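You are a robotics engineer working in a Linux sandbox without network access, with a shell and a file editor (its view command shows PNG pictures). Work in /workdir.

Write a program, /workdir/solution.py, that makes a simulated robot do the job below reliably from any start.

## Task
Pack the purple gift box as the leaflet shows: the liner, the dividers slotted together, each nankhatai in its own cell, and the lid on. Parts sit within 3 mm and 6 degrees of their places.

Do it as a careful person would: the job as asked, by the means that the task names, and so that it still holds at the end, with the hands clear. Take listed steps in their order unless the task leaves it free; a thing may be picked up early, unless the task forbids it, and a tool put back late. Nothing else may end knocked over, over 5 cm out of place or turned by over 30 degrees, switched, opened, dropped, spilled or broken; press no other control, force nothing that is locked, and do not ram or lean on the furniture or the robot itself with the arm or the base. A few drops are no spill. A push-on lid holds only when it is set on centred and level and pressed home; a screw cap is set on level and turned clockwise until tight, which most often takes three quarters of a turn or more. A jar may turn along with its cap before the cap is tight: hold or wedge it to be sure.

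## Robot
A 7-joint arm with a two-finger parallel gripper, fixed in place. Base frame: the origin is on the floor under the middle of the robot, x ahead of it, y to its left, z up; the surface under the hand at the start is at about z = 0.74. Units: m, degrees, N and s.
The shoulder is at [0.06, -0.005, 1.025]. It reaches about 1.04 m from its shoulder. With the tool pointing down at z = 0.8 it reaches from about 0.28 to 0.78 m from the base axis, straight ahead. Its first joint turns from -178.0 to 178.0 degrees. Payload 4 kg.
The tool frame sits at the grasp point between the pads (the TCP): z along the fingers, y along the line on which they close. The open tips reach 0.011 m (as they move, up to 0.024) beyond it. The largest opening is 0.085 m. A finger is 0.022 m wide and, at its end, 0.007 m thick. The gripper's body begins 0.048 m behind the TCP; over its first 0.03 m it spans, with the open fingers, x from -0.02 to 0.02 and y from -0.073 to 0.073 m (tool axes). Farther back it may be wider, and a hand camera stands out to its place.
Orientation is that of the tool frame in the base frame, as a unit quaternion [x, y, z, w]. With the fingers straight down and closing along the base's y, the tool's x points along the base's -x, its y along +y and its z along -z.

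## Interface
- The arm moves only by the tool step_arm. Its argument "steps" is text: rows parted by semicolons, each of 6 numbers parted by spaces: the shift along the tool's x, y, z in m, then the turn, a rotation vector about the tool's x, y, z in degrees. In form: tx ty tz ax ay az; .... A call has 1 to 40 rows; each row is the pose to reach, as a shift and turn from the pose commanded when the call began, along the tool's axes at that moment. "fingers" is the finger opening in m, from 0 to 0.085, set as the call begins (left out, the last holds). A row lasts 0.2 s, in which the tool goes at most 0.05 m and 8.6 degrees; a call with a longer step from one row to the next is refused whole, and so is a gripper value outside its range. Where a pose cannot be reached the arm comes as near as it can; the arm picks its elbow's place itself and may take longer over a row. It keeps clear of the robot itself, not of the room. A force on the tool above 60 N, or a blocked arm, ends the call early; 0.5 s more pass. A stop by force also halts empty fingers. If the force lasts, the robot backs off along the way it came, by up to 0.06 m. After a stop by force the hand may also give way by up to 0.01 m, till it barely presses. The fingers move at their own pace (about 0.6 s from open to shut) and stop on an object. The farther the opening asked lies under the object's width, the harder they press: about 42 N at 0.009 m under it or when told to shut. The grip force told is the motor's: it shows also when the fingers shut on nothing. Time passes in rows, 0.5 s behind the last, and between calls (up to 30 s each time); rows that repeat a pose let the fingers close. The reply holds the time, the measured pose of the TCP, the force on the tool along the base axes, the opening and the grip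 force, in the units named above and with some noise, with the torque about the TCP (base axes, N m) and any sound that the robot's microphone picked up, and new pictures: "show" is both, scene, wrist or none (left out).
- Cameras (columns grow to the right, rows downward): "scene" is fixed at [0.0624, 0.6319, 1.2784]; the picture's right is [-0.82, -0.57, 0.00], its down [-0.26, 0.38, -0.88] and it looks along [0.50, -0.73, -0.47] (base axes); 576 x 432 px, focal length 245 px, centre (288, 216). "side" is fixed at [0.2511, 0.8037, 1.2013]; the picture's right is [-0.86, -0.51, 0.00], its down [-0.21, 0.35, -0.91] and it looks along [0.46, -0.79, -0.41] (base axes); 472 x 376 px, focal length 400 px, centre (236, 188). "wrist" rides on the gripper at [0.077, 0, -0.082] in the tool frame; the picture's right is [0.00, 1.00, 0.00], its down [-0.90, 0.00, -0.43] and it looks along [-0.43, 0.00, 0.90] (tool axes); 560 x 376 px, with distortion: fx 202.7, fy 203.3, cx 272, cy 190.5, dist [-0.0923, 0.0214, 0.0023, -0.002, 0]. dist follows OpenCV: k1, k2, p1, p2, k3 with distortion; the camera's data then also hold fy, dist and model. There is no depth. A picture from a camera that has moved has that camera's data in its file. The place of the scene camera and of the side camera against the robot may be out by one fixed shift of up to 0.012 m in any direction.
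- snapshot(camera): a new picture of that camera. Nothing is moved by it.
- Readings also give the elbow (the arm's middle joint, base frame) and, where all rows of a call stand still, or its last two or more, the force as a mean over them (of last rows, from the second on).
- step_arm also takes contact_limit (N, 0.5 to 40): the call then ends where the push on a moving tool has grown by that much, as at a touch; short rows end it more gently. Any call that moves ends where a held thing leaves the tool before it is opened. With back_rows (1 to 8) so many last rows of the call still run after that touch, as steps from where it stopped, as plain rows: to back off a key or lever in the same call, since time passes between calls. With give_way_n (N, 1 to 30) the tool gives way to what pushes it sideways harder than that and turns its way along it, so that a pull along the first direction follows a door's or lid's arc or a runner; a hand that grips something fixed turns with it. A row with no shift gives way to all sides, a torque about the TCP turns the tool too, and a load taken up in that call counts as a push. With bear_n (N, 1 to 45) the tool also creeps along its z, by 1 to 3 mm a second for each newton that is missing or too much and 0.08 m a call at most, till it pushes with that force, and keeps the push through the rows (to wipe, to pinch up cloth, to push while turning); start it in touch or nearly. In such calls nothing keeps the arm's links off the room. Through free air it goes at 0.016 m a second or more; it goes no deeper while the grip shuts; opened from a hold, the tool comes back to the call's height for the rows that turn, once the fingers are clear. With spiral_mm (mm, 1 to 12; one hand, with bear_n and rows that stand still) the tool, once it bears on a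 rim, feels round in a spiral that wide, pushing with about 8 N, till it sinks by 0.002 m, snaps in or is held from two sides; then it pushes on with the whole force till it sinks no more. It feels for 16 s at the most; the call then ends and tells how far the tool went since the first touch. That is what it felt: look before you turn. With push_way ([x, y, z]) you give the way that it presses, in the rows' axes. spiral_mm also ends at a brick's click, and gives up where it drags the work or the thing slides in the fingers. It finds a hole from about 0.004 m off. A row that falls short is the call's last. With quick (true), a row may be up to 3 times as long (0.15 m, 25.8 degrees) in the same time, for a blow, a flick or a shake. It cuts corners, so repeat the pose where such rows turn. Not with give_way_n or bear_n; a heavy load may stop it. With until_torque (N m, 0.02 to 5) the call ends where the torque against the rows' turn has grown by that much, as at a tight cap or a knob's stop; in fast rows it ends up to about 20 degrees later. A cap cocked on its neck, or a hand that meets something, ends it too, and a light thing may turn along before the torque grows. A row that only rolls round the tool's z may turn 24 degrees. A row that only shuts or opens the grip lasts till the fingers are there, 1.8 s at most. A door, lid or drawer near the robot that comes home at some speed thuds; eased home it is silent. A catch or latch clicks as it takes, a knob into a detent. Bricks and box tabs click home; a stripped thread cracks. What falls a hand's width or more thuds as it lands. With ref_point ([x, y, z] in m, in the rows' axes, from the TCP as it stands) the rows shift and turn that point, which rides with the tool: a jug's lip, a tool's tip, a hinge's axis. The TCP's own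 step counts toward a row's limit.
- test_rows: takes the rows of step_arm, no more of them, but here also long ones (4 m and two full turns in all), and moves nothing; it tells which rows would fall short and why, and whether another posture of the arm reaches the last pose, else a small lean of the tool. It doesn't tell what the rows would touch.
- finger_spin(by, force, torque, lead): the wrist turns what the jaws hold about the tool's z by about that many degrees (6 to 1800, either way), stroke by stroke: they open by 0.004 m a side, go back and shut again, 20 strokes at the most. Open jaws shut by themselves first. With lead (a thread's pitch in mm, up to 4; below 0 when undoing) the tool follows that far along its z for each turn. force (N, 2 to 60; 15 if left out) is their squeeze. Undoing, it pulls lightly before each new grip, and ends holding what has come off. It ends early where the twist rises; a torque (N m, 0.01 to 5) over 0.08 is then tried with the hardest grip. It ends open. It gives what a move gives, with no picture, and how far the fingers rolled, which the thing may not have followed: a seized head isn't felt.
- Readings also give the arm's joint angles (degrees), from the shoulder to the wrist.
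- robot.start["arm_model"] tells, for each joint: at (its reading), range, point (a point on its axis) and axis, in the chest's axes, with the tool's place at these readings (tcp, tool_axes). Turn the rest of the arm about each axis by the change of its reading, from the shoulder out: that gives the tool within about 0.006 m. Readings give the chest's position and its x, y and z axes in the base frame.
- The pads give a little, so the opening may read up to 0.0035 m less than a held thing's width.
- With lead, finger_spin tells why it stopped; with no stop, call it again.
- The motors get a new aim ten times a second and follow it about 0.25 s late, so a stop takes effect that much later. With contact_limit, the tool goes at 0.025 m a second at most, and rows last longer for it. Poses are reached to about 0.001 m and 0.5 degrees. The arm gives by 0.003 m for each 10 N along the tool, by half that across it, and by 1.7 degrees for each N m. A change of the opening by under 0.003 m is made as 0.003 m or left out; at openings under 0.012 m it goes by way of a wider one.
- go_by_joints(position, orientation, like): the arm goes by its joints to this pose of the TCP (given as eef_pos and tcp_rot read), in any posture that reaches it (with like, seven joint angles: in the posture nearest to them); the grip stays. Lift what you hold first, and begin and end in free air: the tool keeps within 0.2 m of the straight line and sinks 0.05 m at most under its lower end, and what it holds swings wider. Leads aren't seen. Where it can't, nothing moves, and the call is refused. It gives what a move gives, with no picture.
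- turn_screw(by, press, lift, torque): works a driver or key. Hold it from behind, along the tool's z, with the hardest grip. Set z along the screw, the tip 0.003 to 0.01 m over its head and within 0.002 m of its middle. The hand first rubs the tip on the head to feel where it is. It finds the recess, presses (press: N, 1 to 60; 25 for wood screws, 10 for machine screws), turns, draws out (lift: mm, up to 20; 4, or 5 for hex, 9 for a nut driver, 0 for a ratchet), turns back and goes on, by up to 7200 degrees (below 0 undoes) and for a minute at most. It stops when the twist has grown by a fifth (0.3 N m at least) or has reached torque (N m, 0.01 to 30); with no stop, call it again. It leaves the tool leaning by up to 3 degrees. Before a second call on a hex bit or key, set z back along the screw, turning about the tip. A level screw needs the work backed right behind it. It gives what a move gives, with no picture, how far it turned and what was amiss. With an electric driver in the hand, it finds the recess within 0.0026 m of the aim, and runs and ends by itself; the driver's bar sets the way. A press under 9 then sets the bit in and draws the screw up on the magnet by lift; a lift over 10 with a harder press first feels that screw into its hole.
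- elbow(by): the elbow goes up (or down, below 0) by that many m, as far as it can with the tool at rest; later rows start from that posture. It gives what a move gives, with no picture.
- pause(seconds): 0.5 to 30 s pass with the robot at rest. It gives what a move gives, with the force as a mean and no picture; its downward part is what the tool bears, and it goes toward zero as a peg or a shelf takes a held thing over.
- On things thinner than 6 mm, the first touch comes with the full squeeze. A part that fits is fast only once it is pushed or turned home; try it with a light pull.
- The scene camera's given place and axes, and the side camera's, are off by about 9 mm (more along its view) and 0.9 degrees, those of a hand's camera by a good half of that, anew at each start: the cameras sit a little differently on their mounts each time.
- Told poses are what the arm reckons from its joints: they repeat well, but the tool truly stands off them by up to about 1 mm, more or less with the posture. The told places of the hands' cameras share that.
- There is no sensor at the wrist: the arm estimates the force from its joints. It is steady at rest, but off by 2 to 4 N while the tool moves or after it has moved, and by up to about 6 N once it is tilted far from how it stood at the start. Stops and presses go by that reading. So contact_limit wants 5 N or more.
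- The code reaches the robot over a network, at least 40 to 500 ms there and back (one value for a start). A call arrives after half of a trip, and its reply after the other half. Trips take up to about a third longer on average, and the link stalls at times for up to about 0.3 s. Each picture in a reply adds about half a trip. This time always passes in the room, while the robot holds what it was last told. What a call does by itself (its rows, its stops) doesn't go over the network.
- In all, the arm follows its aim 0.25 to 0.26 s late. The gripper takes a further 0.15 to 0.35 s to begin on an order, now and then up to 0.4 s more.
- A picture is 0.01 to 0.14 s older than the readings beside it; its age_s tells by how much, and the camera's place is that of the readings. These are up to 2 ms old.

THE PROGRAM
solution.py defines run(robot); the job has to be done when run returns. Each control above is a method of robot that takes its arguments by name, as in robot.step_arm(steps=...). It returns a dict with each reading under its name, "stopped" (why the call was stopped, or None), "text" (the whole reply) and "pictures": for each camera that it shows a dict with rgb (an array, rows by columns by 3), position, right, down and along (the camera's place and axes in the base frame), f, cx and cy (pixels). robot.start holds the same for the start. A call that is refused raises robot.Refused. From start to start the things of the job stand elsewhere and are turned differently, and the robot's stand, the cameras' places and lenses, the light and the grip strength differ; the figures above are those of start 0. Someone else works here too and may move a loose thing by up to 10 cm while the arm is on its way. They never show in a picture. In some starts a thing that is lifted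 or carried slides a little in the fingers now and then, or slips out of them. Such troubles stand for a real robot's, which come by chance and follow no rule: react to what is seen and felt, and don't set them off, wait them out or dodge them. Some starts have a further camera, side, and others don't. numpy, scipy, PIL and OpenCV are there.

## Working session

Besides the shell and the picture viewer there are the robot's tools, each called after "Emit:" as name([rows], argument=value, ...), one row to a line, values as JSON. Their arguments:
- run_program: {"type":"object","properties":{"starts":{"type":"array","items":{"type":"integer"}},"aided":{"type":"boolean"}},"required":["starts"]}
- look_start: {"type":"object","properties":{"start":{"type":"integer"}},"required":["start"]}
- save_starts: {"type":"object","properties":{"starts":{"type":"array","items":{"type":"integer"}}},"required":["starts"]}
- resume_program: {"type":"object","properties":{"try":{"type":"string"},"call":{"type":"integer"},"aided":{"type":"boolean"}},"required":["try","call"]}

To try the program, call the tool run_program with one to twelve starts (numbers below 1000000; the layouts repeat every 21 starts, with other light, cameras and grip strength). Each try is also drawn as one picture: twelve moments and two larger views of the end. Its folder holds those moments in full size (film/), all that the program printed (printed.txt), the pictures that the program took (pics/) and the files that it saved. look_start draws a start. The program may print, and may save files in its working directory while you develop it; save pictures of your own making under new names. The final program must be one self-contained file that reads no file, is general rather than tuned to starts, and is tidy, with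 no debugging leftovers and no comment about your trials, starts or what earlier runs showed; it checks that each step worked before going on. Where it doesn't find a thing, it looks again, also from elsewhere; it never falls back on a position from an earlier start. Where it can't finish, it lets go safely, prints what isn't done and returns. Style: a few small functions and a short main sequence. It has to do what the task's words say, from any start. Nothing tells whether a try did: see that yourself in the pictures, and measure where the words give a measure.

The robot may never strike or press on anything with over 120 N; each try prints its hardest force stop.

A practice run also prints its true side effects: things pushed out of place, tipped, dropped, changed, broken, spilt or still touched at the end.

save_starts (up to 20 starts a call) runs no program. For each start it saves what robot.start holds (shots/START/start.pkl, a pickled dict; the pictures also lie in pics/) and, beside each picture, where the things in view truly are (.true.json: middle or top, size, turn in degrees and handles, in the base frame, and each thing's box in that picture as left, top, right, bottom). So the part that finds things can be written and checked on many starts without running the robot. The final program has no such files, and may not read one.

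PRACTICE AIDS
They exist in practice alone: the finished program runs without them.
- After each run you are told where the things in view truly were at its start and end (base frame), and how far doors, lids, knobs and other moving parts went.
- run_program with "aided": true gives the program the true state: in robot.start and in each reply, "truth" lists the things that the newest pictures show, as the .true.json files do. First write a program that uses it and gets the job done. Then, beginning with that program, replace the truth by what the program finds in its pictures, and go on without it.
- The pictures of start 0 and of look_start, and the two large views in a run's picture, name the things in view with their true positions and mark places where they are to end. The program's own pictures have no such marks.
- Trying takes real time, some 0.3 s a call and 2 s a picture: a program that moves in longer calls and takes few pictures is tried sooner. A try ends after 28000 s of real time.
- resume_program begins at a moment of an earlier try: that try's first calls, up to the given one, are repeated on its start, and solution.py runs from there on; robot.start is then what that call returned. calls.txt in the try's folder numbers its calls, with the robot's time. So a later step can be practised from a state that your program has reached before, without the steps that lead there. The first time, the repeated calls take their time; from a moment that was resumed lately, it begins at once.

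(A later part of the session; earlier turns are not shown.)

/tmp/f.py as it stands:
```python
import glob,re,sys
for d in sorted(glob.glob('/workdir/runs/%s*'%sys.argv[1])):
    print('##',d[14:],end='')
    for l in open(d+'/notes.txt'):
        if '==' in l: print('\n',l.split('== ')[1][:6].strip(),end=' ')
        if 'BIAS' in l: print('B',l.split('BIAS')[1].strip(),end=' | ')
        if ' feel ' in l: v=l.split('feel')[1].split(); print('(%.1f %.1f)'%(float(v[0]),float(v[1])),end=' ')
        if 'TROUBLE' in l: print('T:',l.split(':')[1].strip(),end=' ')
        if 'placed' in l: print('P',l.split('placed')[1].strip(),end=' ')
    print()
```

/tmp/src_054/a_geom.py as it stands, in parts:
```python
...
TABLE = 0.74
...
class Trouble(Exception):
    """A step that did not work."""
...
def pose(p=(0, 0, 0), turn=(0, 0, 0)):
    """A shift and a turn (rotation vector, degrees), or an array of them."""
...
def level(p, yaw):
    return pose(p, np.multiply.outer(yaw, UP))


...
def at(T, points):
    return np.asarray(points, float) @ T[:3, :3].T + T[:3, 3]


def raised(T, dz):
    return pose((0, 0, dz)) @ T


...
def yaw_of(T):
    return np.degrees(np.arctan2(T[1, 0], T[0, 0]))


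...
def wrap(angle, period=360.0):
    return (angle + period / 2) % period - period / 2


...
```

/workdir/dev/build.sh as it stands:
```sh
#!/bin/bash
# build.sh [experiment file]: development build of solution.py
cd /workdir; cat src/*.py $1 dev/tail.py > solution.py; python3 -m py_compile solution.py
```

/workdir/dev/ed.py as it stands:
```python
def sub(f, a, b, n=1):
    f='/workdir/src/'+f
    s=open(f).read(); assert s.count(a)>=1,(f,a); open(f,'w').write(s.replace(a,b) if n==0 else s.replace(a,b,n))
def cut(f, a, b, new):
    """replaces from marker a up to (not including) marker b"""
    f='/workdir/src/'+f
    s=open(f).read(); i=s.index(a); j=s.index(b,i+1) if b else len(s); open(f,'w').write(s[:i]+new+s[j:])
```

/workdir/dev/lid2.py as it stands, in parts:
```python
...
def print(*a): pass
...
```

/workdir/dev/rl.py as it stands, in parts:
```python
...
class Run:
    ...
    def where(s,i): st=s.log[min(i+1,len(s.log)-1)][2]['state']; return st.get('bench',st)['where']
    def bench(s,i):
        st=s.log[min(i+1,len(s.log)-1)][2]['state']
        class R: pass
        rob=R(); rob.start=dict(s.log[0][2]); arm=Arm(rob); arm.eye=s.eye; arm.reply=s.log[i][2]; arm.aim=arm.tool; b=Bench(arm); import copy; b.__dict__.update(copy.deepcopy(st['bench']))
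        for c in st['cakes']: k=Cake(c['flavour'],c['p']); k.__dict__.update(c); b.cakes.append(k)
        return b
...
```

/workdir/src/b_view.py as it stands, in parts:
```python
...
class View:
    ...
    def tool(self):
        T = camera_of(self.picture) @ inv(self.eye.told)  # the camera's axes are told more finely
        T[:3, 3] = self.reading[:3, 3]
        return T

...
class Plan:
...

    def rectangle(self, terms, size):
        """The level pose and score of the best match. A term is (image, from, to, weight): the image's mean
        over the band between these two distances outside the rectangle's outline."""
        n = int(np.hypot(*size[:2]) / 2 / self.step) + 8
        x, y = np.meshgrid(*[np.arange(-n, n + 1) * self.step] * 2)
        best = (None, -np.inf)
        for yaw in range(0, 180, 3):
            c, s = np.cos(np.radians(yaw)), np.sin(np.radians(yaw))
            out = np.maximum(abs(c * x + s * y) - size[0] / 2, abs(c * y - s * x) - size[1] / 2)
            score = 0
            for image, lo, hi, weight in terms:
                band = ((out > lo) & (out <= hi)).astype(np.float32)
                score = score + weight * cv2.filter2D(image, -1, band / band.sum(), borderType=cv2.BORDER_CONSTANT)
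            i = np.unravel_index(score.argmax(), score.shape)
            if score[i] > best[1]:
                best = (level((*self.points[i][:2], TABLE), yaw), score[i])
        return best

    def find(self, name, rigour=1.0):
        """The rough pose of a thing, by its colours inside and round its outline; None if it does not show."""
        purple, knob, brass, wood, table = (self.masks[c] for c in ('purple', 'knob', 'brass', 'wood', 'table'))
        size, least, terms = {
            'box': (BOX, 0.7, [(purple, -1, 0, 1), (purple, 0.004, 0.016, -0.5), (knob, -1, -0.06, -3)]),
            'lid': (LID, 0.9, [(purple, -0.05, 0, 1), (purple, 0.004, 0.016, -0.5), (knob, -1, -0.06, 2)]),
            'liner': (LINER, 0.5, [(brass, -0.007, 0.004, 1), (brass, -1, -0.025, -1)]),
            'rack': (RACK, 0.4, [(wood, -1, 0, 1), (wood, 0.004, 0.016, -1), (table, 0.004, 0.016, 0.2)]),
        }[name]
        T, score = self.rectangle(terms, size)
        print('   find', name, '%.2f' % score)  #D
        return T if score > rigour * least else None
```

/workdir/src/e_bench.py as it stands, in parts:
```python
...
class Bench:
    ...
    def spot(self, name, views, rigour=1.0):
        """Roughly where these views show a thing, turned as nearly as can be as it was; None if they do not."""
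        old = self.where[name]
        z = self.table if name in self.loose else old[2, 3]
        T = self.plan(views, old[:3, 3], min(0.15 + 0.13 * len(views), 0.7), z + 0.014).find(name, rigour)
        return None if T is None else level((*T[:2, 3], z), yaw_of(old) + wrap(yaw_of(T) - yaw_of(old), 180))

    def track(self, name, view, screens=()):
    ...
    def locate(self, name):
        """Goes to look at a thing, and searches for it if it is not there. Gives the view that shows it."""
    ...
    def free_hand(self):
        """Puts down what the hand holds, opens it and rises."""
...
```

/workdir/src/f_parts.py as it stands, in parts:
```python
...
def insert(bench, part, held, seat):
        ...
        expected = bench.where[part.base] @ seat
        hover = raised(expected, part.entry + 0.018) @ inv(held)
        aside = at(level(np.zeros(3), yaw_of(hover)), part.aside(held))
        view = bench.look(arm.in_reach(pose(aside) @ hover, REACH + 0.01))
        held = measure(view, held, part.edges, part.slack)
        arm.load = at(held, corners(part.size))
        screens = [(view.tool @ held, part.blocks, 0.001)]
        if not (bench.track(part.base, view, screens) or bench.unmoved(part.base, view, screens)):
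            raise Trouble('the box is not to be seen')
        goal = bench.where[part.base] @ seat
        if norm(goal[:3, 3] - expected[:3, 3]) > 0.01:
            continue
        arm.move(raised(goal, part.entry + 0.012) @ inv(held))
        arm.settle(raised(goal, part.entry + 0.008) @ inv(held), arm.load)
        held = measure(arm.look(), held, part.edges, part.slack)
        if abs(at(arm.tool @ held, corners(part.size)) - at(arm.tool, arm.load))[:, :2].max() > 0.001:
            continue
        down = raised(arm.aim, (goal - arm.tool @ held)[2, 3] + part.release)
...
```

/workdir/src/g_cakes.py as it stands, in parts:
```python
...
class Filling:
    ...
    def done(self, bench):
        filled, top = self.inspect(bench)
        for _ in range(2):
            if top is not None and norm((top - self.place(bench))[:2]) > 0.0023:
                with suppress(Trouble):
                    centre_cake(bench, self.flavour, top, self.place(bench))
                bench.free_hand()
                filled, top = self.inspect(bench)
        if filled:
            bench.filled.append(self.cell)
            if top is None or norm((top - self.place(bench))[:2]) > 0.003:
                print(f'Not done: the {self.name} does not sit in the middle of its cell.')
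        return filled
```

View /workdir/v/a.png

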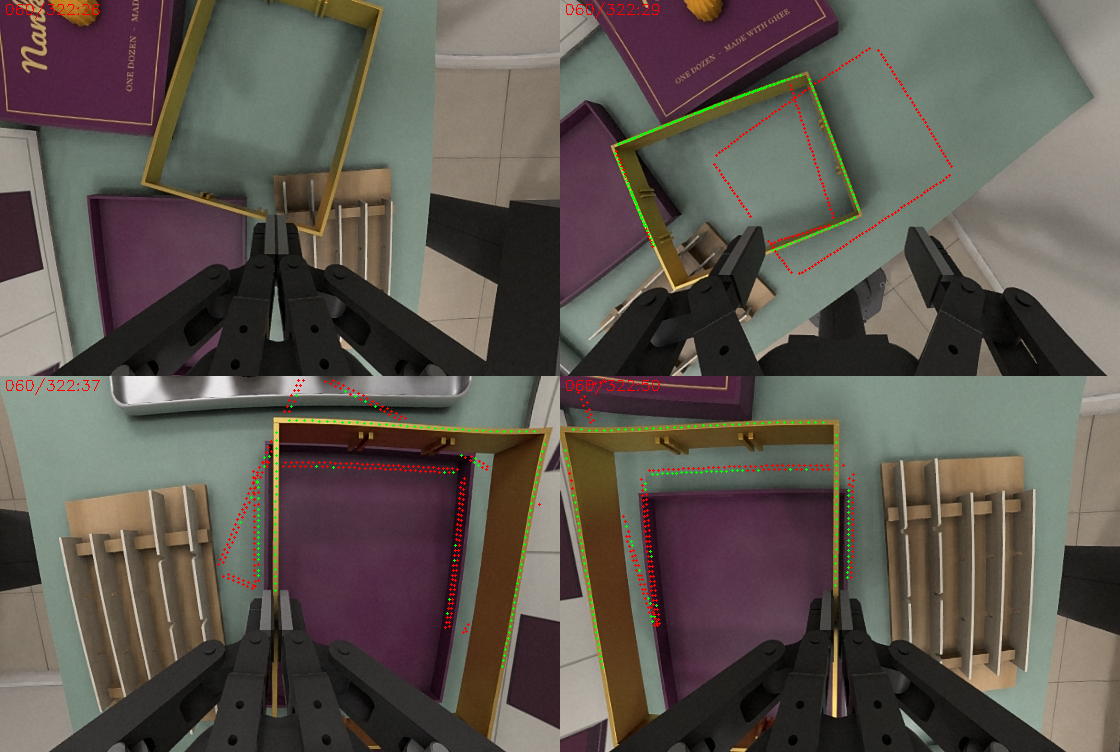

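```bash
cd /workdir; python3 - <<'E'
exec(open('/workdir/dev/ed.py').read())
sub('f_parts.py','''            raise Trouble('the box is not to be seen')
        goal = bench''','''            bench.free_hand()
            bench.locate(part.base)
            raise Trouble('the box was no longer where it had been')
        goal = bench''')
E
python3 /tmp/f.py 060 | grep -E '##|long|short' | cut -c1-150; python3 dev/an.py 060 | sed -n '/start324/,$p'
```

```text
## 060_start312
 long d (0.0 8.6) (2.4 1.1) P 1.00 [0.359 0.367 0.595] 
 long d (0.1 -0.4) P 1.00 [0.341 0.531 0.396] 
 short (0.2 0.1) P 1.00 [0.976 0.726 0.592] 
 short (-0.4 -0.6) P 1.00 [0.556 1.062 0.285] 
 short (-0.6 -0.2) P 1.00 [0.395 0.103 0.632] 
## 060_start314
 long d (0.1 -0.1) P 1.00 [0.866 1.468 2.071] 
 long d (-0.0 0.2) P 1.00 [0.214 0.355 0.086] 
 short (-0.6 0.0) P 1.00 [0.41  0.577 0.48 ] 
 short (-0.1 0.0) P 1.00 [0.103 0.215 0.803] 
 short (-0.4 -0.0) P 1.00 [0.133 0.12  0.539] 
## 060_start315
 long d (-0.2 10.9) (0.7 1.9) P 1.00 [0.785 0.101 0.675] 
 long d (0.0 -0.0) P 1.00 [0.16  0.332 0.523] 
 short (0.4 -0.4) P 1.00 [0.217 0.579 0.162] 
 short (0.4 0.4) P 1.00 [0.315 0.523 0.292] 
 short (0.6 -0.6) P 1.00 [0.33  0.886 0.87 ] 
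## 060_start316
 long d (-0.2 1.9) P 1.00 [0.69  0.039 0.447] 
 long d (-0.2 -0.2) P 1.00 [0.352 0.059 0.226] 
 short (0.0 -0.3) P 1.00 [0.213 0.632 0.108] 
 short (0.3 -0.0) P 1.00 [0.168 0.717 0.205] 
 short (0.1 0.6) P 1.00 [0.285 0.386 0.318] 
## 060_start318
 long d (-0.1 0.0) P 1.00 [0.781 0.612 0.231] 
 long d (-0.1 -0.2) P 1.00 [0.098 0.141 0.571] 
 short (0.4 0.3) P 1.00 [0.232 0.871 0.527] 
 short (0.0 0.5) P 1.00 [0.067 0.325 0.28 ] 
 short (0.4 -0.2) P 1.00 [0.108 0.793 0.697] 
## 060_start319
 long d (-0.3 -0.3) P 1.00 [0.619 0.43  0.224] 
 long d (-0.1 0.0) P 1.00 [0.441 0.362 0.245] 
 short (-0.1 -0.3) P 1.00 [0.494 0.575 0.543] 
 short (-0.6 0.1) P 1.00 [0.004 0.665 0.315] 
 short (0.1 0.2) P 1.00 [0.1   0.875 0.59 ] 
 rose n T: it is no longer where it was 
## 060_start320
 long d (-0.3 0.1) P 1.00 [0.083 0.667 0.066] 
 long d (-0.4 0.2) P 1.00 [0.356 0.125 0.28 ] 
 short (0.4 -0.0) P 1.00 [0.061 0.455 0.905] 
 short (-0.2 -0.5) P 1.00 [0.214 0.288 0.278] 
 short (0.2 0.1) P 1.00 [0.578 0.414 0.751] 
## 060_start321
 long d (0.7 0.2) P 1.00 [0.362 0.327 0.414] 
 long d (-0.1 0.0) P 1.00 [0.036 0.12  0.693] 
 short (0.3 -0.0) P 1.00 [0.512 0.959 1.096] 
 short (0.1 0.0) P 1.00 [0.318 0.833 0.35 ] 
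 short (0.4 0.4) P 1.00 [0.577 0.38  0.621] 
 rose n T: it is no longer where it was 
## 060_start322
## 060_start324
 long d (0.1 -0.0) P 1.00 [0.012 0.399 0.607] 
 long d (-0.0 -0.4) P 1.00 [0.138 0.186 0.   ] 
 short (0.4 -0.3) P 0.50 [0.65  0.847 0.767] 
 short (0.3 0.1) P 1.00 [0.41  0.426 0.913] 
 short (-0.2 0.2) P 1.00 [0.893 0.036 0.764] 
## 060_start325
 liner T: it is no longer where it was (0.2 -0.3) 
 long d (0.3 0.0) P 1.00 [0.32  0.165 0.72 ] 
 long d (0.0 0.0) P 1.00 [0.308 0.188 0.004] 
 short (-0.1 0.1) P 1.00 [0.085 0.313 0.936] 
 short (0.4 0.4) P 1.00 [0.141 0.25  0.096] 
 short (0.1 -0.0) P 1.00 [0.128 0.226 0.835] 
## 060_start327
 long d (-0.0 -0.1) P 1.00 [0.968 0.317 0.002] 
 long d (0.3 0.5) P 1.00 [0.202 0.772 0.319] 
 short (-0.4 -0.3) P 1.00 [0.716 0.461 0.18 ] 
 short (0.1 -0.3) P 1.00 [0.66  0.299 0.854] 
 short (0.1 -0.5) P 1.00 [0.712 0.738 0.161] 
 rose n T: it is no longer where it was 
##### 060_start324
##### 060_start325
[10] == liner
[12] take liner 0.00 [ 0. -0. 0.] [ 0.52 -0.362 0.74 ] 89.6775079751571
[12] TROUBLE liner: it is no longer where it was
[15] track liner 1.00 [-14.283 -69.532 -0. ] -0.79 0.0
[16] NOT DONE
[327] == lid
[344] true? 1.00 [-0.254 -1.056 0.778] [-0.05 -0.128 -0.189]
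##### 060_start327
[110] == pistachio nankhatai in row 1, column 1
[130] landed 0.669772 [-0.65 0.45 28. ]
[130] == pistachio nankhatai in row 1, column 4
[146] landed 0.6695414 [ 0.05 0.35 28. ]
[222] == rose nankhatai in row 2, column 4
[234] track liner 0.00 [ 1.919 -2.297 0. ] -0.18 0.0
[241] == rose nankhatai in row 3, column 2
[243] again 0.38158244 False
[243] TROUBLE rose nankhatai in row 3, column 2: it is no longer where it was
[247] landed 0.3149468 False
[247] NOT DONE
[248] NOTE gone from [0.55 0.281 0.744]
[353] == lid
[354] track lid 0.92 [-21.43 -0.431 0. ] 0.08 0.0
```

```bash
cd /workdir; cat > dev/e17.py <<'E'
_rng = None
def mislead(bench, base):
    global _rng
    if _rng is None: _rng = np.random.default_rng(int(abs(bench.arm.tool[0, 3] * 1e6)))
    r, a = _rng.choice([0.008, 0.016, 0.03, 0.06, 0.09]), _rng.uniform(0, 360)
    d = at(level(np.zeros(3), a), (r, 0, 0))
    if d @ bench.leaflet[:3, 1] > 0.01: d = -d
    yaw = _rng.uniform(-10, 10) * min(1, r / 0.03)
    print('TROUBLE-X mislead', base, d * 1e3, yaw)
    for name in ('box', 'liner') if base == 'liner' else ('box',):
        bench.where[name] = pose(d) @ bench.where[name] @ level((0, 0, 0), yaw)
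_insert = insert
def insert(bench, part, held, seat):
    if bench.failures == 0 and (not isinstance(part, Divider) or len(bench.seated) in (0, 3)): mislead(bench, part.base)
    return _insert(bench, part, held, seat)
_take_cake = take_cake
def take_cake(bench, *a):
    held = _take_cake(bench, *a)
    if bench.failures == 0: mislead(bench, 'liner')
    return held
_steps = leaflet_steps
def leaflet_steps():
    s = _steps()
    return s[:6] + [s[6], s[11], s[16]] + s[-1:]
E
dev/build.sh dev/e17.py
```

```text
(no output)
```

Emit:
run_program(starts=[322,328,329,330,331,333])

```text
start 322: the program ran to its end; ended at 499 s after 245 calls; force stops 0; side effects: none; picture: runs/061_start322/film.png
truly, at the start (base frame, m): gift box middle [0.632, -0.064, 0.748], turned -92.0 degrees; gold liner middle [0.483, -0.337, 0.752], turned -94.0 degrees; long divider middle [0.509, -0.068, 0.755], turned -87.0 degrees; long divider middle [0.483, -0.07, 0.755], turned -87.0 degrees; short divider middle [0.457, -0.071, 0.755], turned -87.0 degrees; short divider middle [0.431, -0.072, 0.755], turned -87.0 degrees; short divider middle [0.405, -0.074, 0.755], turned -87.0 degrees; pistachio nankhatai middle [0.545, 0.369, 0.754], turned -90.0 degrees; pistachio nankhatai middle [0.614, 0.28, 0.758], turned -179.0 degrees; pistachio nankhatai middle [0.892, 0.351, 0.754], turned -147.0 degrees; pistachio nankhatai middle [0.564, 0.466, 0.754], turned -132.0 degrees; rose nankhatai middle [0.389, 0.285, 0.754], turned -50.0 degrees; rose nankhatai middle [0.552, 0.21, 0.758], turned -90.0 degrees; rose nankhatai middle [0.49, 0.219, 0.758], turned 177.0 degrees; rose nankhatai middle [0.679, 0.234, 0.758], turned 28.0 degrees; cocoa nankhatai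 middle [0.494, 0.147, 0.758], turned -96.0 degrees
truly, at the end (base frame, m): gift box middle [0.632, -0.064, 0.748], turned -93.0 degrees; gold liner middle [0.632, -0.064, 0.756], turned -93.0 degrees; long divider middle [0.658, -0.065, 0.753], turned -93.0 degrees; long divider middle [0.606, -0.063, 0.753], turned -93.0 degrees; short divider middle [0.632, -0.064, 0.753], turned -3.0 degrees; short divider middle [0.629, -0.116, 0.753], turned -3.0 degrees; short divider middle [0.635, -0.012, 0.753], turned 177.0 degrees; pistachio nankhatai middle [0.577, -0.14, 0.758], turned -142.0 degrees; pistachio nankhatai middle [0.614, 0.28, 0.758], turned -179.0 degrees; pistachio nankhatai middle [0.892, 0.351, 0.754], turned -147.0 degrees; pistachio nankhatai middle [0.564, 0.466, 0.754], turned -132.0 degrees; rose nankhatai middle [0.389, 0.285, 0.754], turned -50.0 degrees; rose nankhatai middle [0.552, 0.21, 0.758], turned -90.0 degrees; rose nankhatai middle [0.628, -0.142, 0.758], turned 129.0 degrees; rose nankhatai middle [0.679, 0.234, 0.758], turned 28.0 degrees; cocoa nankhatai middle [0.633, -0.039, 0.758], turned -119.0 degrees

start 328: the program ran to its end; ended at 499 s after 207 calls; force stops 0; side effects: none; picture: runs/061_start328/film.png
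truly, at the start (base frame, m): gift box middle [0.686, 0.068, 0.748], turned -50.0 degrees; gold liner middle [0.762, -0.251, 0.752], turned -36.0 degrees; long divider middle [0.604, -0.03, 0.755], turned -45.0 degrees; long divider middle [0.585, -0.048, 0.755], turned -45.0 degrees; short divider middle [0.567, -0.066, 0.755], turned -45.0 degrees; short divider middle [0.549, -0.085, 0.755], turned -45.0 degrees; short divider middle [0.53, -0.103, 0.755], turned -45.0 degrees; pistachio nankhatai middle [0.6, 0.25, 0.758], turned -126.0 degrees; pistachio nankhatai middle [0.598, 0.473, 0.754], turned -22.0 degrees; pistachio nankhatai middle [0.554, 0.178, 0.758], turned 31.0 degrees; pistachio nankhatai middle [0.47, 0.31, 0.758], turned -150.0 degrees; rose nankhatai middle [0.259, 0.338, 0.754], turned -156.0 degrees; rose nankhatai middle [0.454, 0.185, 0.758], turned -45.0 degrees; rose nankhatai middle [0.502, 0.233, 0.758], turned -45.0 degrees; rose nankhatai middle [0.558, 0.401, 0.754], turned 151.0 degrees; cocoa nankhatai middle [0.301, 0.262, 0.754], turned 35.0 degrees
truly, at the end (base frame, m): gift box middle [0.686, 0.068, 0.748], turned -50.0 degrees; gold liner middle [0.686, 0.069, 0.756], turned -50.0 degrees; long divider middle [0.666, 0.053, 0.753], turned 130.0 degrees; long divider middle [0.706, 0.086, 0.753], turned -50.0 degrees; short divider middle [0.687, 0.069, 0.753], turned 39.0 degrees; short divider middle [0.653, 0.109, 0.753], turned 40.0 degrees; short divider middle [0.719, 0.03, 0.753], turned 40.0 degrees; pistachio nankhatai middle [0.6, 0.25, 0.758], turned -126.0 degrees; pistachio nankhatai middle [0.598, 0.473, 0.754], turned -22.0 degrees; pistachio nankhatai middle [0.554, 0.178, 0.758], turned 31.0 degrees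; pistachio nankhatai middle [0.676, 0.162, 0.758], turned -180.0 degrees; rose nankhatai middle [0.637, 0.129, 0.758], turned 96.0 degrees; rose nankhatai middle [0.454, 0.185, 0.758], turned -45.0 degrees; rose nankhatai middle [0.502, 0.233, 0.758], turned -45.0 degrees; rose nankhatai middle [0.558, 0.401, 0.754], turned 151.0 degrees; cocoa nankhatai middle [0.703, 0.048, 0.758], turned -2.0 degrees

start 329: the program ran to its end; ended at 384 s after 180 calls; force stops 0; side effects: none; picture: runs/061_start329/film.png
truly, at the start (base frame, m): gift box middle [0.767, -0.005, 0.748], turned -47.0 degrees; gold liner middle [0.854, -0.344, 0.752], turned -47.0 degrees; long divider middle [0.694, -0.12, 0.755], turned -46.0 degrees; long divider middle [0.675, -0.139, 0.755], turned -46.0 degrees; short divider middle [0.656, -0.157, 0.755], turned -46.0 degrees; short divider middle [0.638, -0.175, 0.755], turned -46.0 degrees; short divider middle [0.619, -0.193, 0.755], turned -46.0 degrees; pistachio nankhatai middle [0.396, 0.231, 0.754], turned 119.0 degrees; pistachio nankhatai middle [0.489, -0.057, 0.754], turned 75.0 degrees; pistachio nankhatai middle [0.398, 0.025, 0.754], turned -158.0 degrees; pistachio nankhatai middle [0.537, 0.252, 0.758], turned -31.0 degrees; rose nankhatai middle [0.426, 0.122, 0.758], turned 75.0 degrees; rose nankhatai middle [0.525, 0.115, 0.758], turned -45.0 degrees; rose nankhatai middle [0.352, 0.167, 0.754], turned -74.0 degrees; rose nankhatai middle [0.621, 0.211, 0.758], turned -45.0 degrees; cocoa nankhatai middle [0.549, 0.03, 0.758], turned -122.0 degrees
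truly, at the end (base frame, m): gift box middle [0.767, -0.005, 0.748], turned -47.0 degrees; gold liner middle [0.767, -0.004, 0.756], turned -47.0 degrees; long divider middle [0.786, 0.013, 0.753], turned -48.0 degrees; long divider middle [0.748, -0.022, 0.753], turned -48.0 degrees; short divider middle [0.767, -0.005, 0.753], turned 43.0 degrees; short divider middle [0.732, 0.034, 0.753], turned 43.0 degrees; pistachio nankhatai middle [0.396, 0.231, 0.754], turned 119.0 degrees; pistachio nankhatai middle [0.489, -0.057, 0.754], turned 75.0 degrees; pistachio nankhatai middle [0.78, -0.096, 0.758], turned -167.0 degrees; pistachio nankhatai middle [0.537, 0.252, 0.758], turned -31.0 degrees; rose nankhatai middle [0.426, 0.122, 0.758], turned 75.0 degrees; rose nankhatai middle [0.525, 0.115, 0.758], turned -45.0 degrees; rose nankhatai middle [0.82, -0.062, 0.758], turned -59.0 degrees; rose nankhatai middle [0.621, 0.211, 0.758], turned -45.0 degrees; cocoa nankhatai middle [0.549, 0.03, 0.758], turned -122.0 degrees; cocoa nankhatai middle [0.61, 0.395, 0.754], turned 108.0 degrees

start 330: the program ran to its end; ended at 430 s after 202 calls; force stops 0; side effects: none; picture: runs/061_start330/film.png
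truly, at the start (base frame, m): gift box middle [0.7, -0.093, 0.748], turned -93.0 degrees; gold liner middle [0.507, -0.402, 0.752], turned -87.0 degrees; long divider middle [0.556, -0.113, 0.755], turned -93.0 degrees; long divider middle [0.53, -0.112, 0.755], turned -93.0 degrees; short divider middle [0.504, -0.11, 0.755], turned -93.0 degrees; short divider middle [0.478, -0.109, 0.755], turned -93.0 degrees; short divider middle [0.452, -0.107, 0.755], turned -93.0 degrees; pistachio nankhatai middle [0.519, 0.323, 0.754], turned 88.0 degrees; pistachio nankhatai middle [0.653, 0.221, 0.758], turned -75.0 degrees; pistachio nankhatai middle [0.811, 0.262, 0.754], turned 70.0 degrees; pistachio nankhatai middle [0.618, 0.337, 0.754], turned 137.0 degrees; rose nankhatai middle [0.536, 0.079, 0.758], turned 105.0 degrees; rose nankhatai middle [0.602, 0.16, 0.758], turned -90.0 degrees; rose nankhatai middle [0.45, 0.079, 0.754], turned 76.0 degrees; rose nankhatai middle [0.738, 0.16, 0.758], turned -90.0 degrees; cocoa nankhatai middle [0.446, 0.175, 0.754], turned -173.0 degrees
truly, at the end (base frame, m): gift box middle [0.701, -0.093, 0.748], turned -93.0 degrees; gold liner middle [0.701, -0.093, 0.756], turned -93.0 degrees; long divider middle [0.727, -0.094, 0.753], turned -93.0 degrees; long divider middle [0.675, -0.092, 0.753], turned -93.0 degrees; short divider middle [0.701, -0.093, 0.753], turned -3.0 degrees; short divider middle [0.698, -0.145, 0.753], turned -3.0 degrees; short divider middle [0.705, -0.041, 0.753], turned -3.0 degrees; pistachio nankhatai middle [0.646, -0.169, 0.758], turned 37.0 degrees; pistachio nankhatai middle [0.653, 0.221, 0.758], turned -75.0 degrees; pistachio nankhatai middle [0.811, 0.262, 0.754], turned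 70.0 degrees; pistachio nankhatai middle [0.618, 0.337, 0.754], turned 137.0 degrees; rose nankhatai middle [0.536, 0.079, 0.758], turned 105.0 degrees; rose nankhatai middle [0.602, 0.16, 0.758], turned -90.0 degrees; rose nankhatai middle [0.697, -0.171, 0.758], turned 44.0 degrees; rose nankhatai middle [0.738, 0.16, 0.758], turned -90.0 degrees; cocoa nankhatai middle [0.703, -0.067, 0.758], turned 165.0 degrees

start 331: the program ran to its end; ended at 410 s after 199 calls; force stops 0; side effects: none; picture: runs/061_start331/film.png
truly, at the start (base frame, m): gift box middle [0.695, -0.11, 0.748], turned -98.0 degrees; gold liner middle [0.515, -0.401, 0.752], turned -90.0 degrees; long divider middle [0.556, -0.098, 0.755], turned -90.0 degrees; long divider middle [0.53, -0.098, 0.755], turned -90.0 degrees; short divider middle [0.504, -0.098, 0.755], turned -90.0 degrees; short divider middle [0.478, -0.098, 0.755], turned -90.0 degrees; short divider middle [0.452, -0.098, 0.755], turned -90.0 degrees; pistachio nankhatai middle [0.534, 0.23, 0.758], turned -90.0 degrees; pistachio nankhatai middle [0.58, 0.091, 0.758], turned 153.0 degrees; pistachio nankhatai middle [0.67, 0.23, 0.758], turned -90.0 degrees; pistachio nankhatai middle [0.75, 0.145, 0.758], turned -43.0 degrees; rose nankhatai middle [0.534, 0.16, 0.758], turned -90.0 degrees; rose nankhatai middle [0.602, 0.16, 0.758], turned -90.0 degrees; rose nankhatai middle [0.735, 0.237, 0.758], turned 127.0 degrees; rose nankhatai middle [0.448, 0.151, 0.754], turned -21.0 degrees; cocoa nankhatai middle [0.674, 0.115, 0.758], turned -81.0 degrees
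truly, at the end (base frame, m): gift box middle [0.695, -0.11, 0.748], turned -98.0 degrees; gold liner middle [0.695, -0.11, 0.756], turned -98.0 degrees; long divider middle [0.721, -0.114, 0.753], turned -98.0 degrees; long divider middle [0.669, -0.106, 0.753], turned -98.0 degrees; short divider middle [0.695, -0.11, 0.753], turned -8.0 degrees; short divider middle [0.687, -0.161, 0.753], turned -8.0 degrees; short divider middle [0.703, -0.059, 0.753], turned -8.0 degrees; pistachio nankhatai middle [0.632, -0.179, 0.758], turned -140.0 degrees; pistachio nankhatai middle [0.58, 0.091, 0.758], turned 153.0 degrees; pistachio nankhatai middle [0.67, 0.23, 0.758], turned -90.0 degrees; pistachio nankhatai middle [0.75, 0.145, 0.758], turned -43.0 degrees; rose nankhatai middle [0.534, 0.16, 0.758], turned -90.0 degrees; rose nankhatai middle [0.602, 0.16, 0.758], turned -90.0 degrees; rose nankhatai middle [0.735, 0.237, 0.758], turned 127.0 degrees; rose nankhatai middle [0.683, -0.187, 0.758], turned -79.0 degrees; cocoa nankhatai middle [0.674, 0.115, 0.758], turned -81.0 degrees

start 333: the program ran to its end; ended at 463 s after 215 calls; force stops 0; side effects: none; picture: runs/061_start333/film.png
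truly, at the start (base frame, m): gift box middle [0.707, 0.073, 0.748], turned -42.0 degrees; gold liner middle [0.764, -0.235, 0.752], turned -40.0 degrees; long divider middle [0.618, -0.046, 0.755], turned -45.0 degrees; long divider middle [0.6, -0.065, 0.755], turned -45.0 degrees; short divider middle [0.581, -0.083, 0.755], turned -45.0 degrees; short divider middle [0.563, -0.101, 0.755], turned -45.0 degrees; short divider middle [0.544, -0.12, 0.755], turned -45.0 degrees; pistachio nankhatai middle [0.438, -0.009, 0.754], turned -55.0 degrees; pistachio nankhatai middle [0.404, 0.235, 0.758], turned -45.0 degrees; pistachio nankhatai middle [0.453, 0.283, 0.758], turned -45.0 degrees; pistachio nankhatai middle [0.293, 0.317, 0.754], turned 157.0 degrees; rose nankhatai middle [0.406, 0.137, 0.758], turned -45.0 degrees; rose nankhatai middle [0.454, 0.185, 0.758], turned -45.0 degrees; rose nankhatai middle [0.313, 0.103, 0.754], turned 165.0 degrees; rose nankhatai middle [0.489, 0.342, 0.758], turned -6.0 degrees; cocoa nankhatai middle [0.465, 0.074, 0.758], turned 158.0 degrees
truly, at the end (base frame, m): gift box middle [0.707, 0.073, 0.748], turned -42.0 degrees; gold liner middle [0.707, 0.074, 0.756], turned -42.0 degrees; long divider middle [0.724, 0.093, 0.753], turned -42.0 degrees; long divider middle [0.69, 0.054, 0.753], turned -42.0 degrees; short divider middle [0.707, 0.073, 0.753], turned 49.0 degrees; short divider middle [0.746, 0.039, 0.753], turned 48.0 degrees; short divider middle [0.668, 0.108, 0.753], turned 49.0 degrees; pistachio nankhatai middle [0.729, -0.017, 0.758], turned -53.0 degrees; pistachio nankhatai middle [0.404, 0.235, 0.758], turned -45.0 degrees; pistachio nankhatai middle [0.453, 0.283, 0.758], turned -45.0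 degrees; pistachio nankhatai middle [0.293, 0.317, 0.754], turned 157.0 degrees; rose nankhatai middle [0.406, 0.137, 0.758], turned -45.0 degrees; rose nankhatai middle [0.454, 0.185, 0.758], turned -45.0 degrees; rose nankhatai middle [0.764, 0.022, 0.758], turned -126.0 degrees; rose nankhatai middle [0.489, 0.342, 0.758], turned -6.0 degrees; cocoa nankhatai middle [0.687, 0.091, 0.758], turned 149.0 degrees
```

```bash
cd /workdir; for d in runs/061*; do echo "## $d"; grep -E '==|TROUBLE|NOT DONE|Stopped|Not done|END|track.*(box|liner)|true\?|shows|landed' $d/notes.txt | cut -c1-130 | awk '/track/{ s=$0; gsub(/[\[\]]/," ",s); split(s,v," "); if (v[4]>0.5 && v[5]*v[5]+v[6]*v[6]<9) next } {print}' | grep -v '== short' ; done | cut -c1-110 | head -210
```

```text
## runs/061_start322
[10] == liner
[12] TROUBLE liner: it is no longer where it was
[15]    track liner 1.00 [-18.539 -81.074  -0.   ] 0.64 0.0
[16] NOT DONE
[32]    true? 1.00 [ 0.027 -0.018  0.019] [ 0.2    0.032 -0.012]
[32] == long divider
[38] TROUBLE-X mislead liner [-17.1    24.649   0.   ] -4.636330258879808
[39]    track liner 1.00 [ 16.947 -24.383   0.   ] 4.57 0.0
[47] == long divider
[82] TROUBLE-X mislead liner [-49.203  75.36   -0.   ] -3.881232078447468
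[83]    track liner 1.00 [ 49.37  -75.426   0.   ] 3.89 0.0
[102] TROUBLE short divider: it slipped out of the fingers
[105] NOT DONE
[143] == pistachio nankhatai in row 1, column 1
[157] TROUBLE-X mislead liner [-29.542   5.222   0.   ] 3.633167114963353
[158]    shows 0.00 9.330078329231949
[158]    track liner 1.00 [29.542 -5.292  0.   ] -3.71 0.0
[166]    landed 0.87939376 [-0.212 -0.762 28.   ]
[166] == rose nankhatai in row 2, column 1
[180] TROUBLE-X mislead liner [-1.094  7.925  0.   ] 0.1645488764860223
[181]    shows 1.00 8.349573300153445
[181]    track liner 1.00 [ 1.23  -8.113  0.   ] -0.15 0.0
[188]    landed 0.89641875 [-0.262  0.237 28.   ]
[188] == cocoa nankhatai in row 2, column 3
[196] TROUBLE-X mislead liner [-11.686  10.929  -0.   ] -4.059437714753884
[197]    shows 0.00 5.12354413161238
[197]    track liner 1.00 [ 11.89 -11.     0.  ] 4.03 0.0
[203]    landed 0.8845705 [-0.275  0.487 28.   ]
[203] == lid
[209] TROUBLE-X mislead liner [-18.333 -57.13    0.   ] -2.0794578794123915
[210] TROUBLE lid: it slipped out of the fingers
[213]    true? 0.00 [0.032 2.98  0.026] [-0.143  0.002 -0.031]
[213] NOT DONE
[220]    track liner 0.24 [ 23.673 161.206  -0.   ] 2.09 0.0
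[220]    shows 0.00 5.939714164959753e-09
[225]    track liner 1.00 [18.378 57.284 -0.   ] 2.07 0.0
[226] TROUBLE lid: the box was no longer where it had been
[229]    true? 0.00 [ 0.001 -2.46   0.162] [0.057 0.002 0.012]
[229] NOT DONE
[243]    true? 1.00 [-0.088  0.112  0.244] [ 0.192 -0.067  0.058]
[245] END
## runs/061_start328
[10] == liner
[16] TROUBLE-X mislead box [-7.975  0.63   0.   ] 2.5066590572840464
[17]    track box 1.00 [ 7.728 -0.259  0.   ] -2.53 0.0
[27]    true? 1.00 [0.053 0.032 0.305] [-0.115  0.038 -0.001]
[27] == long divider
[33] TROUBLE-X mislead liner [-77.954 -44.98   -0.   ] 1.6191252061434014
[34]    track liner 0.51 [74.551  8.684 -0.   ] 88.36 0.0
[35]    track liner 0.71 [ 3.594 36.103  0.   ] 90.01 0.0
[45] == long divider
[83] TROUBLE-X mislead liner [-79.614  41.971   0.   ] 7.4245801140086165
[84]    track liner 1.00 [ 79.909 -42.589  -0.   ] -7.48 0.0
[108] == pistachio nankhatai in row 1, column 1
[119] TROUBLE-X mislead liner [-13.655  -8.34    0.   ] -3.1559684837075923
[120]    shows 0.00 8.268500499023109
[120]    track liner 0.94 [13.299  8.253 -0.   ] 3.07 0.0
[126]    landed 0.8192297 [-0.384  0.32  28.   ]
[126] == rose nankhatai in row 2, column 1
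[140] TROUBLE-X mislead liner [ 22.063 -55.796   0.   ] 6.318966437379196
[141]    shows 0.00 0.0
[141]    track liner 1.00 [-22.215  55.286  -0.   ] -6.40 0.0
[148]    landed 0.903686 [ 0.704  0.064 28.   ]
[148] == cocoa nankhatai in row 2, column 3
[162] TROUBLE-X mislead liner [-10.975  11.643   0.   ] 2.7693198409721482
[163]    shows 0.11 9.241918381011564
[163]    track liner 1.00 [ 10.75  -12.138  -0.   ] -2.88 0.0
[170]    landed 0.8600115 [ 0.576 -0.48  28.   ]
[170] == lid
[176] TROUBLE-X mislead liner [ 21.511 -20.911   0.   ] 5.196001358699515
[177]    track liner 0.00 [0. 0. 0.] 0.00 0.0
[177]    shows 0.00 0.0
[182]    track liner 1.00 [-21.6    20.946  -0.   ] -5.21 0.0
[182] TROUBLE lid: the box was no longer where it had been
[185]    true? 0.00 [ 0.  0. -0.] [ 0.  0. -0.]
[185] NOT DONE
[205]    true? 1.00 [0.255 0.22  0.5  ] [ 0.049  0.061 -0.024]
[207] END
## runs/061_start329
[10] == liner
[16] TROUBLE-X mislead box [7.971 0.681 0.   ] -1.722268666819637
[17]    track box 1.00 [-7.867 -0.796  0.   ] 1.66 0.0
[26]    true? 1.00 [-0.031  0.004  0.073] [-0.025 -0.074  0.001]
[26] == long divider
[32] TROUBLE-X mislead liner [ 23.788 -55.083   0.   ] -8.274739000762747
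[33]    track liner 1.00 [-23.932  55.239   0.   ] 8.31 0.0
[44] == long divider
[80] TROUBLE-X mislead liner [ 39.313 -45.326   0.   ] -6.956166832589505
[81]    track liner 0.61 [-39.697  46.271  -0.   ] 7.00 0.0
[103] == pistachio nankhatai in row 1, column 1
[114] TROUBLE-X mislead liner [-15.261 -88.697  -0.   ] 8.439523888818204
[115]    shows 0.00 0.0
[115]    track liner 0.76 [14.73  88.816  0.   ] -8.39 0.0
[121]    landed 0.8742853 [ 1.597 -0.107 28.   ]
[121] == rose nankhatai in row 2, column 1
[135] TROUBLE-X mislead liner [-5.661 14.965  0.   ] 0.6367748787647693
[136]    shows 0.00 6.0104266087877924
[136]    track liner 1.00 [  5.631 -15.122   0.   ] -0.63 0.0
[144]    landed 0.911277 [-0.015  0.353 28.   ]
[144] == cocoa nankhatai in row 2, column 3
[155] TROUBLE-X mislead liner [-15.996  -0.369   0.   ] 0.8630185540444245
[156]    shows 0.00 2.4303185107574827
[156]    track liner 1.00 [15.896  0.145 -0.   ] -0.83 0.0
[163]    landed 0.8882981 [ 0.338  0.369 28.   ]
[163] == lid
[169] TROUBLE-X mislead liner [-85.344  28.574  -0.   ] -2.190894364868951
[170]    track liner 0.97 [ 85.357 -28.848   0.   ] 2.16 0.0
[178]    true? 1.00 [-0.189 -1.22   0.62 ] [-0.043 -0.034 -0.212]
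[180] END
## runs/061_start330
[10] == liner
[16] TROUBLE-X mislead box [-44.681 -78.125   0.   ] -3.6246472523490674
[17]    track box 0.06 [ 6.048 -3.423  0.   ] -0.16 0.0
[17]    shows 0.06 6.371636106020465
[22]    track box 1.00 [44.503 78.154  0.   ] 3.64 0.0
[23] TROUBLE liner: the box was no longer where it had been
[26] NOT DONE
[41]    true? 1.00 [-0.009  0.013  0.093] [-0.01  -0.017 -0.002]
[41] == long divider
[47] TROUBLE-X mislead liner [ 6.607 -4.511  0.   ] 1.5263621499521633
[48]    track liner 1.00 [-6.721  3.996  0.   ] -1.54 0.0
[55] == long divider
[95] TROUBLE-X mislead liner [-21.627 -20.791   0.   ] 0.5695496825614388
[96]    track liner 0.54 [21.395 21.504  0.   ] -0.56 0.0
[118] == pistachio nankhatai in row 1, column 1
[132] TROUBLE-X mislead liner [-51.493  30.798  -0.   ] 2.2857652074827133
[133]    shows 0.00 0.0
[133]    track liner 0.53 [ 51.104 -30.869   0.   ] -2.31 0.0
[139]    landed 0.7439025 [-0.473 -0.526 28.   ]
[139] == rose nankhatai in row 2, column 1
[147] TROUBLE-X mislead liner [-88.792  14.698   0.   ] 6.995589144121578
[148]    shows 0.00 7.69945765346749
[148]    track liner 0.64 [ 88.412 -14.884   0.   ] -7.02 0.0
[154]    landed 0.8292756 [-0.526  0.473 28.   ]
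[154] == cocoa nankhatai in row 2, column 3
[156] TROUBLE cocoa nankhatai in row 2, column 3: it is no longer where it was
[160]    landed 0.3784872 False
[160] NOT DONE
[176]    shows 1.00 0.30154014009222874
[183]    landed 0.786728 [ 0.526 -0.473 28.   ]
[183] == lid
[189] TROUBLE-X mislead liner [-4.886 15.236  0.   ] 3.326973433231649
[190]    track liner 1.00 [  4.742 -15.518   0.   ] -3.32 0.0
[200]    true? 1.00 [ 0.115 -0.44   0.726] [-0.028 -0.086  0.073]
[202] END
## runs/061_start331
[10] == liner
[16] TROUBLE-X mislead box [-88.518  16.264  -0.   ] -3.684649151292316
[17]    track box 0.03 [-0.791 -3.786 -0.   ] 3.79 0.0
[17]    shows 0.03 10.528157709045919
[22]    track box 1.00 [ 88.479 -16.132   0.   ] 3.66 0.0
[23] TROUBLE liner: the box was no longer where it had been
[26] NOT DONE
[41]    true? 1.00 [-0.044 -0.011 -0.058] [ 0.051 -0.095  0.014]
[41] == long divider
[47] TROUBLE-X mislead liner [-14.581  26.218  -0.   ] -1.3907553136078903
[48]    track liner 1.00 [ 14.445 -26.522  -0.   ] 1.43 0.0
[59] == long divider
[94] TROUBLE-X mislead liner [-15.906   1.731   0.   ] -1.8455501941867747
[95]    track liner 0.82 [15.89  -2.019  0.   ] 1.81 0.0
[121] == pistachio nankhatai in row 1, column 1
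[132] TROUBLE-X mislead liner [-5.81  59.718  0.   ] -1.1309837567819727
[133]    shows 0.00 0.0
[133]    track liner 0.78 [  5.769 -60.4     0.   ] 1.04 0.0
[140]    landed 0.8567449 [ 0.212  0.283 28.   ]
[140] == rose nankhatai in row 2, column 1
[151] TROUBLE-X mislead liner [ 7.748 13.999  0.   ] -1.234758036626668
[152]    shows 0.00 8.174541951346585
[152]    track liner 0.51 [ -7.774 -14.492   0.   ] 1.23 0.0
[159]    landed 0.8714567 [-0.319  0.459 28.   ]
[159] == cocoa nankhatai in row 2, column 3
[173] TROUBLE-X mislead liner [-47.963 -36.049  -0.   ] -6.631687848555476
[174]    shows 0.04 5.867099213602497
[174]    track liner 0.94 [47.859 36.107  0.   ] 6.66 0.0
[181]    landed 0.84632427 [ 0.882  0.886 28.   ]
[181] == lid
[187] TROUBLE-X mislead liner [-3.064 -7.39   0.   ] -2.5502390001036153
[188]    track liner 1.00 [2.934 7.134 0.   ] 2.55 0.0
[197]    true? 1.00 [ 0.334 -0.874  0.874] [ 0.138 -0.089  0.089]
[199] END
## runs/061_start333
[10] == liner
[16] TROUBLE-X mislead box [-84.786  30.188   0.   ] 5.516476783539993
[17]    track box 0.49 [ 84.763 -29.534  -0.   ] -5.50 0.0
[31]    true? 1.00 [ 0.02  -0.002  0.002] [ 0.019  0.041 -0.002]
[31] == long divider
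[37] TROUBLE-X mislead liner [-27.504  11.981   0.   ] 2.951483686905508
[38]    track liner 1.00 [ 27.571 -12.141   0.   ] -2.96 0.0
[46] == long divider
[83] TROUBLE-X mislead liner [ -9.581 -28.429  -0.   ] 8.709694199828185
[84]    track liner 1.00 [ 9.343 27.992  0.   ] -8.69 0.0
[113] == pistachio nankhatai in row 1, column 1
[127] TROUBLE-X mislead liner [-87.552 -20.847   0.   ] -7.85600160157129
[128]    shows 0.00 19.254922981845876
[128]    track liner 0.79 [86.725 21.021  0.   ] 7.81 0.0
[135]    landed 0.81946963 [ 1.098  0.647 28.   ]
[135] == rose nankhatai in row 2, column 1
[147] TROUBLE-X mislead liner [-60.114 -66.98    0.   ] 2.430102226321715
[148]    shows 0.00 6.097166183890432
[148]    track liner 1.00 [59.661 66.626  0.   ] -2.43 0.0
[154]    landed 0.8751954 [ 0.706 -0.039 28.   ]
[154] == cocoa nankhatai in row 2, column 3
[168] TROUBLE-X mislead liner [-45.873 -38.674   0.   ] 2.3992000610698323
[169]    shows 0.02 5.529875129241251
[169]    track liner 1.00 [45.681 38.474  0.   ] -2.40 0.0
[176]    landed 0.867303 [ 0.353 -0.02  28.   ]
[176] == lid
[182] TROUBLE-X mislead liner [ -4.145 -29.712  -0.   ] -3.583722656372239
[183]    track liner 0.05 [-29.225 -46.697  -0.   ] -86.46 0.0
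```

```bash
cd /workdir; grep -E 'END|Stopped|Not done|true\?' runs/061_start333/notes.txt | tail -3; python3 - <<'E'
exec(open('/workdir/dev/ed.py').read())
sub('b_view.py','''    def rectangle(self, terms, size):''','''    def rectangle(self, terms, size, yaws=range(0, 180, 3)):''')
sub('b_view.py','''        for yaw in range(0, 180, 3):
            c, s''','''        for yaw in yaws:
            c, s''')
sub('b_view.py','''    def find(self, name, rigour=1.0):''','''    def find(self, name, rigour=1.0, yaws=range(0, 180, 3)):''')
sub('b_view.py','''self.rectangle(terms, size)
''','''self.rectangle(terms, size, yaws)
''')
sub('e_bench.py','''        """Roughly where these views show a thing, turned as nearly as can be as it was; None if they do not."""
        old = self.where[name]
        z = self.table if name in self.loose else old[2, 3]
        T = self.plan(views, old[:3, 3], min(0.15 + 0.13 * len(views), 0.7), z + 0.014).find(name, rigour)
        return None if T is None else level((*T[:2, 3], z), yaw_of(old) + wrap(yaw_of(T) - yaw_of(old), 180))
''','''        """Roughly where these views show a thing; None if they do not. Only a loose one may have turned far."""
        old = self.where[name]
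        z, turn = (self.table, 90) if name in self.loose else (old[2, 3], 45)
        plan = self.plan(views, old[:3, 3], min(0.15 + 0.13 * len(views), 0.7), z + 0.014)
        T = plan.find(name, rigour, yaw_of(old) + np.arange(-turn, turn, 3))
        return None if T is None else raised(T, z - TABLE)
''')
E
grep -n "spot(" src/*.py; dev/build.sh
```

```text
[197]    true? 0.00 [0. 0. 0.] [0. 0. 0.]
[213]    true? 1.00 [-0.685 -1.127  0.684] [ 0.019  0.042 -0.118]
[215] END
src/e_bench.py:61:                self.clearing = self.bare_spot(plan, (0.24, 0.07), self.where['liner'][:3, 3])
src/e_bench.py:83:    def bare_spot(self, plan, size, near):
src/e_bench.py:93:    def spot(self, name, views, rigour=1.0):
src/e_bench.py:104:        if share < SURE and (rough := self.spot(name, [view], 0.5)) is not None:
src/e_bench.py:147:                rough = next((T for views in searches if (T := self.spot(name, views)) is not None), None)
src/f_parts.py:129:        if (rack := bench.spot('rack', views)) is not None:
src/g_cakes.py:264:    place = bench.bare_spot(bench.plan([bench.look_at(p, 0.26)], p, 0.25, TABLE), (0.1, 0.1), p)[:3, 3]
```

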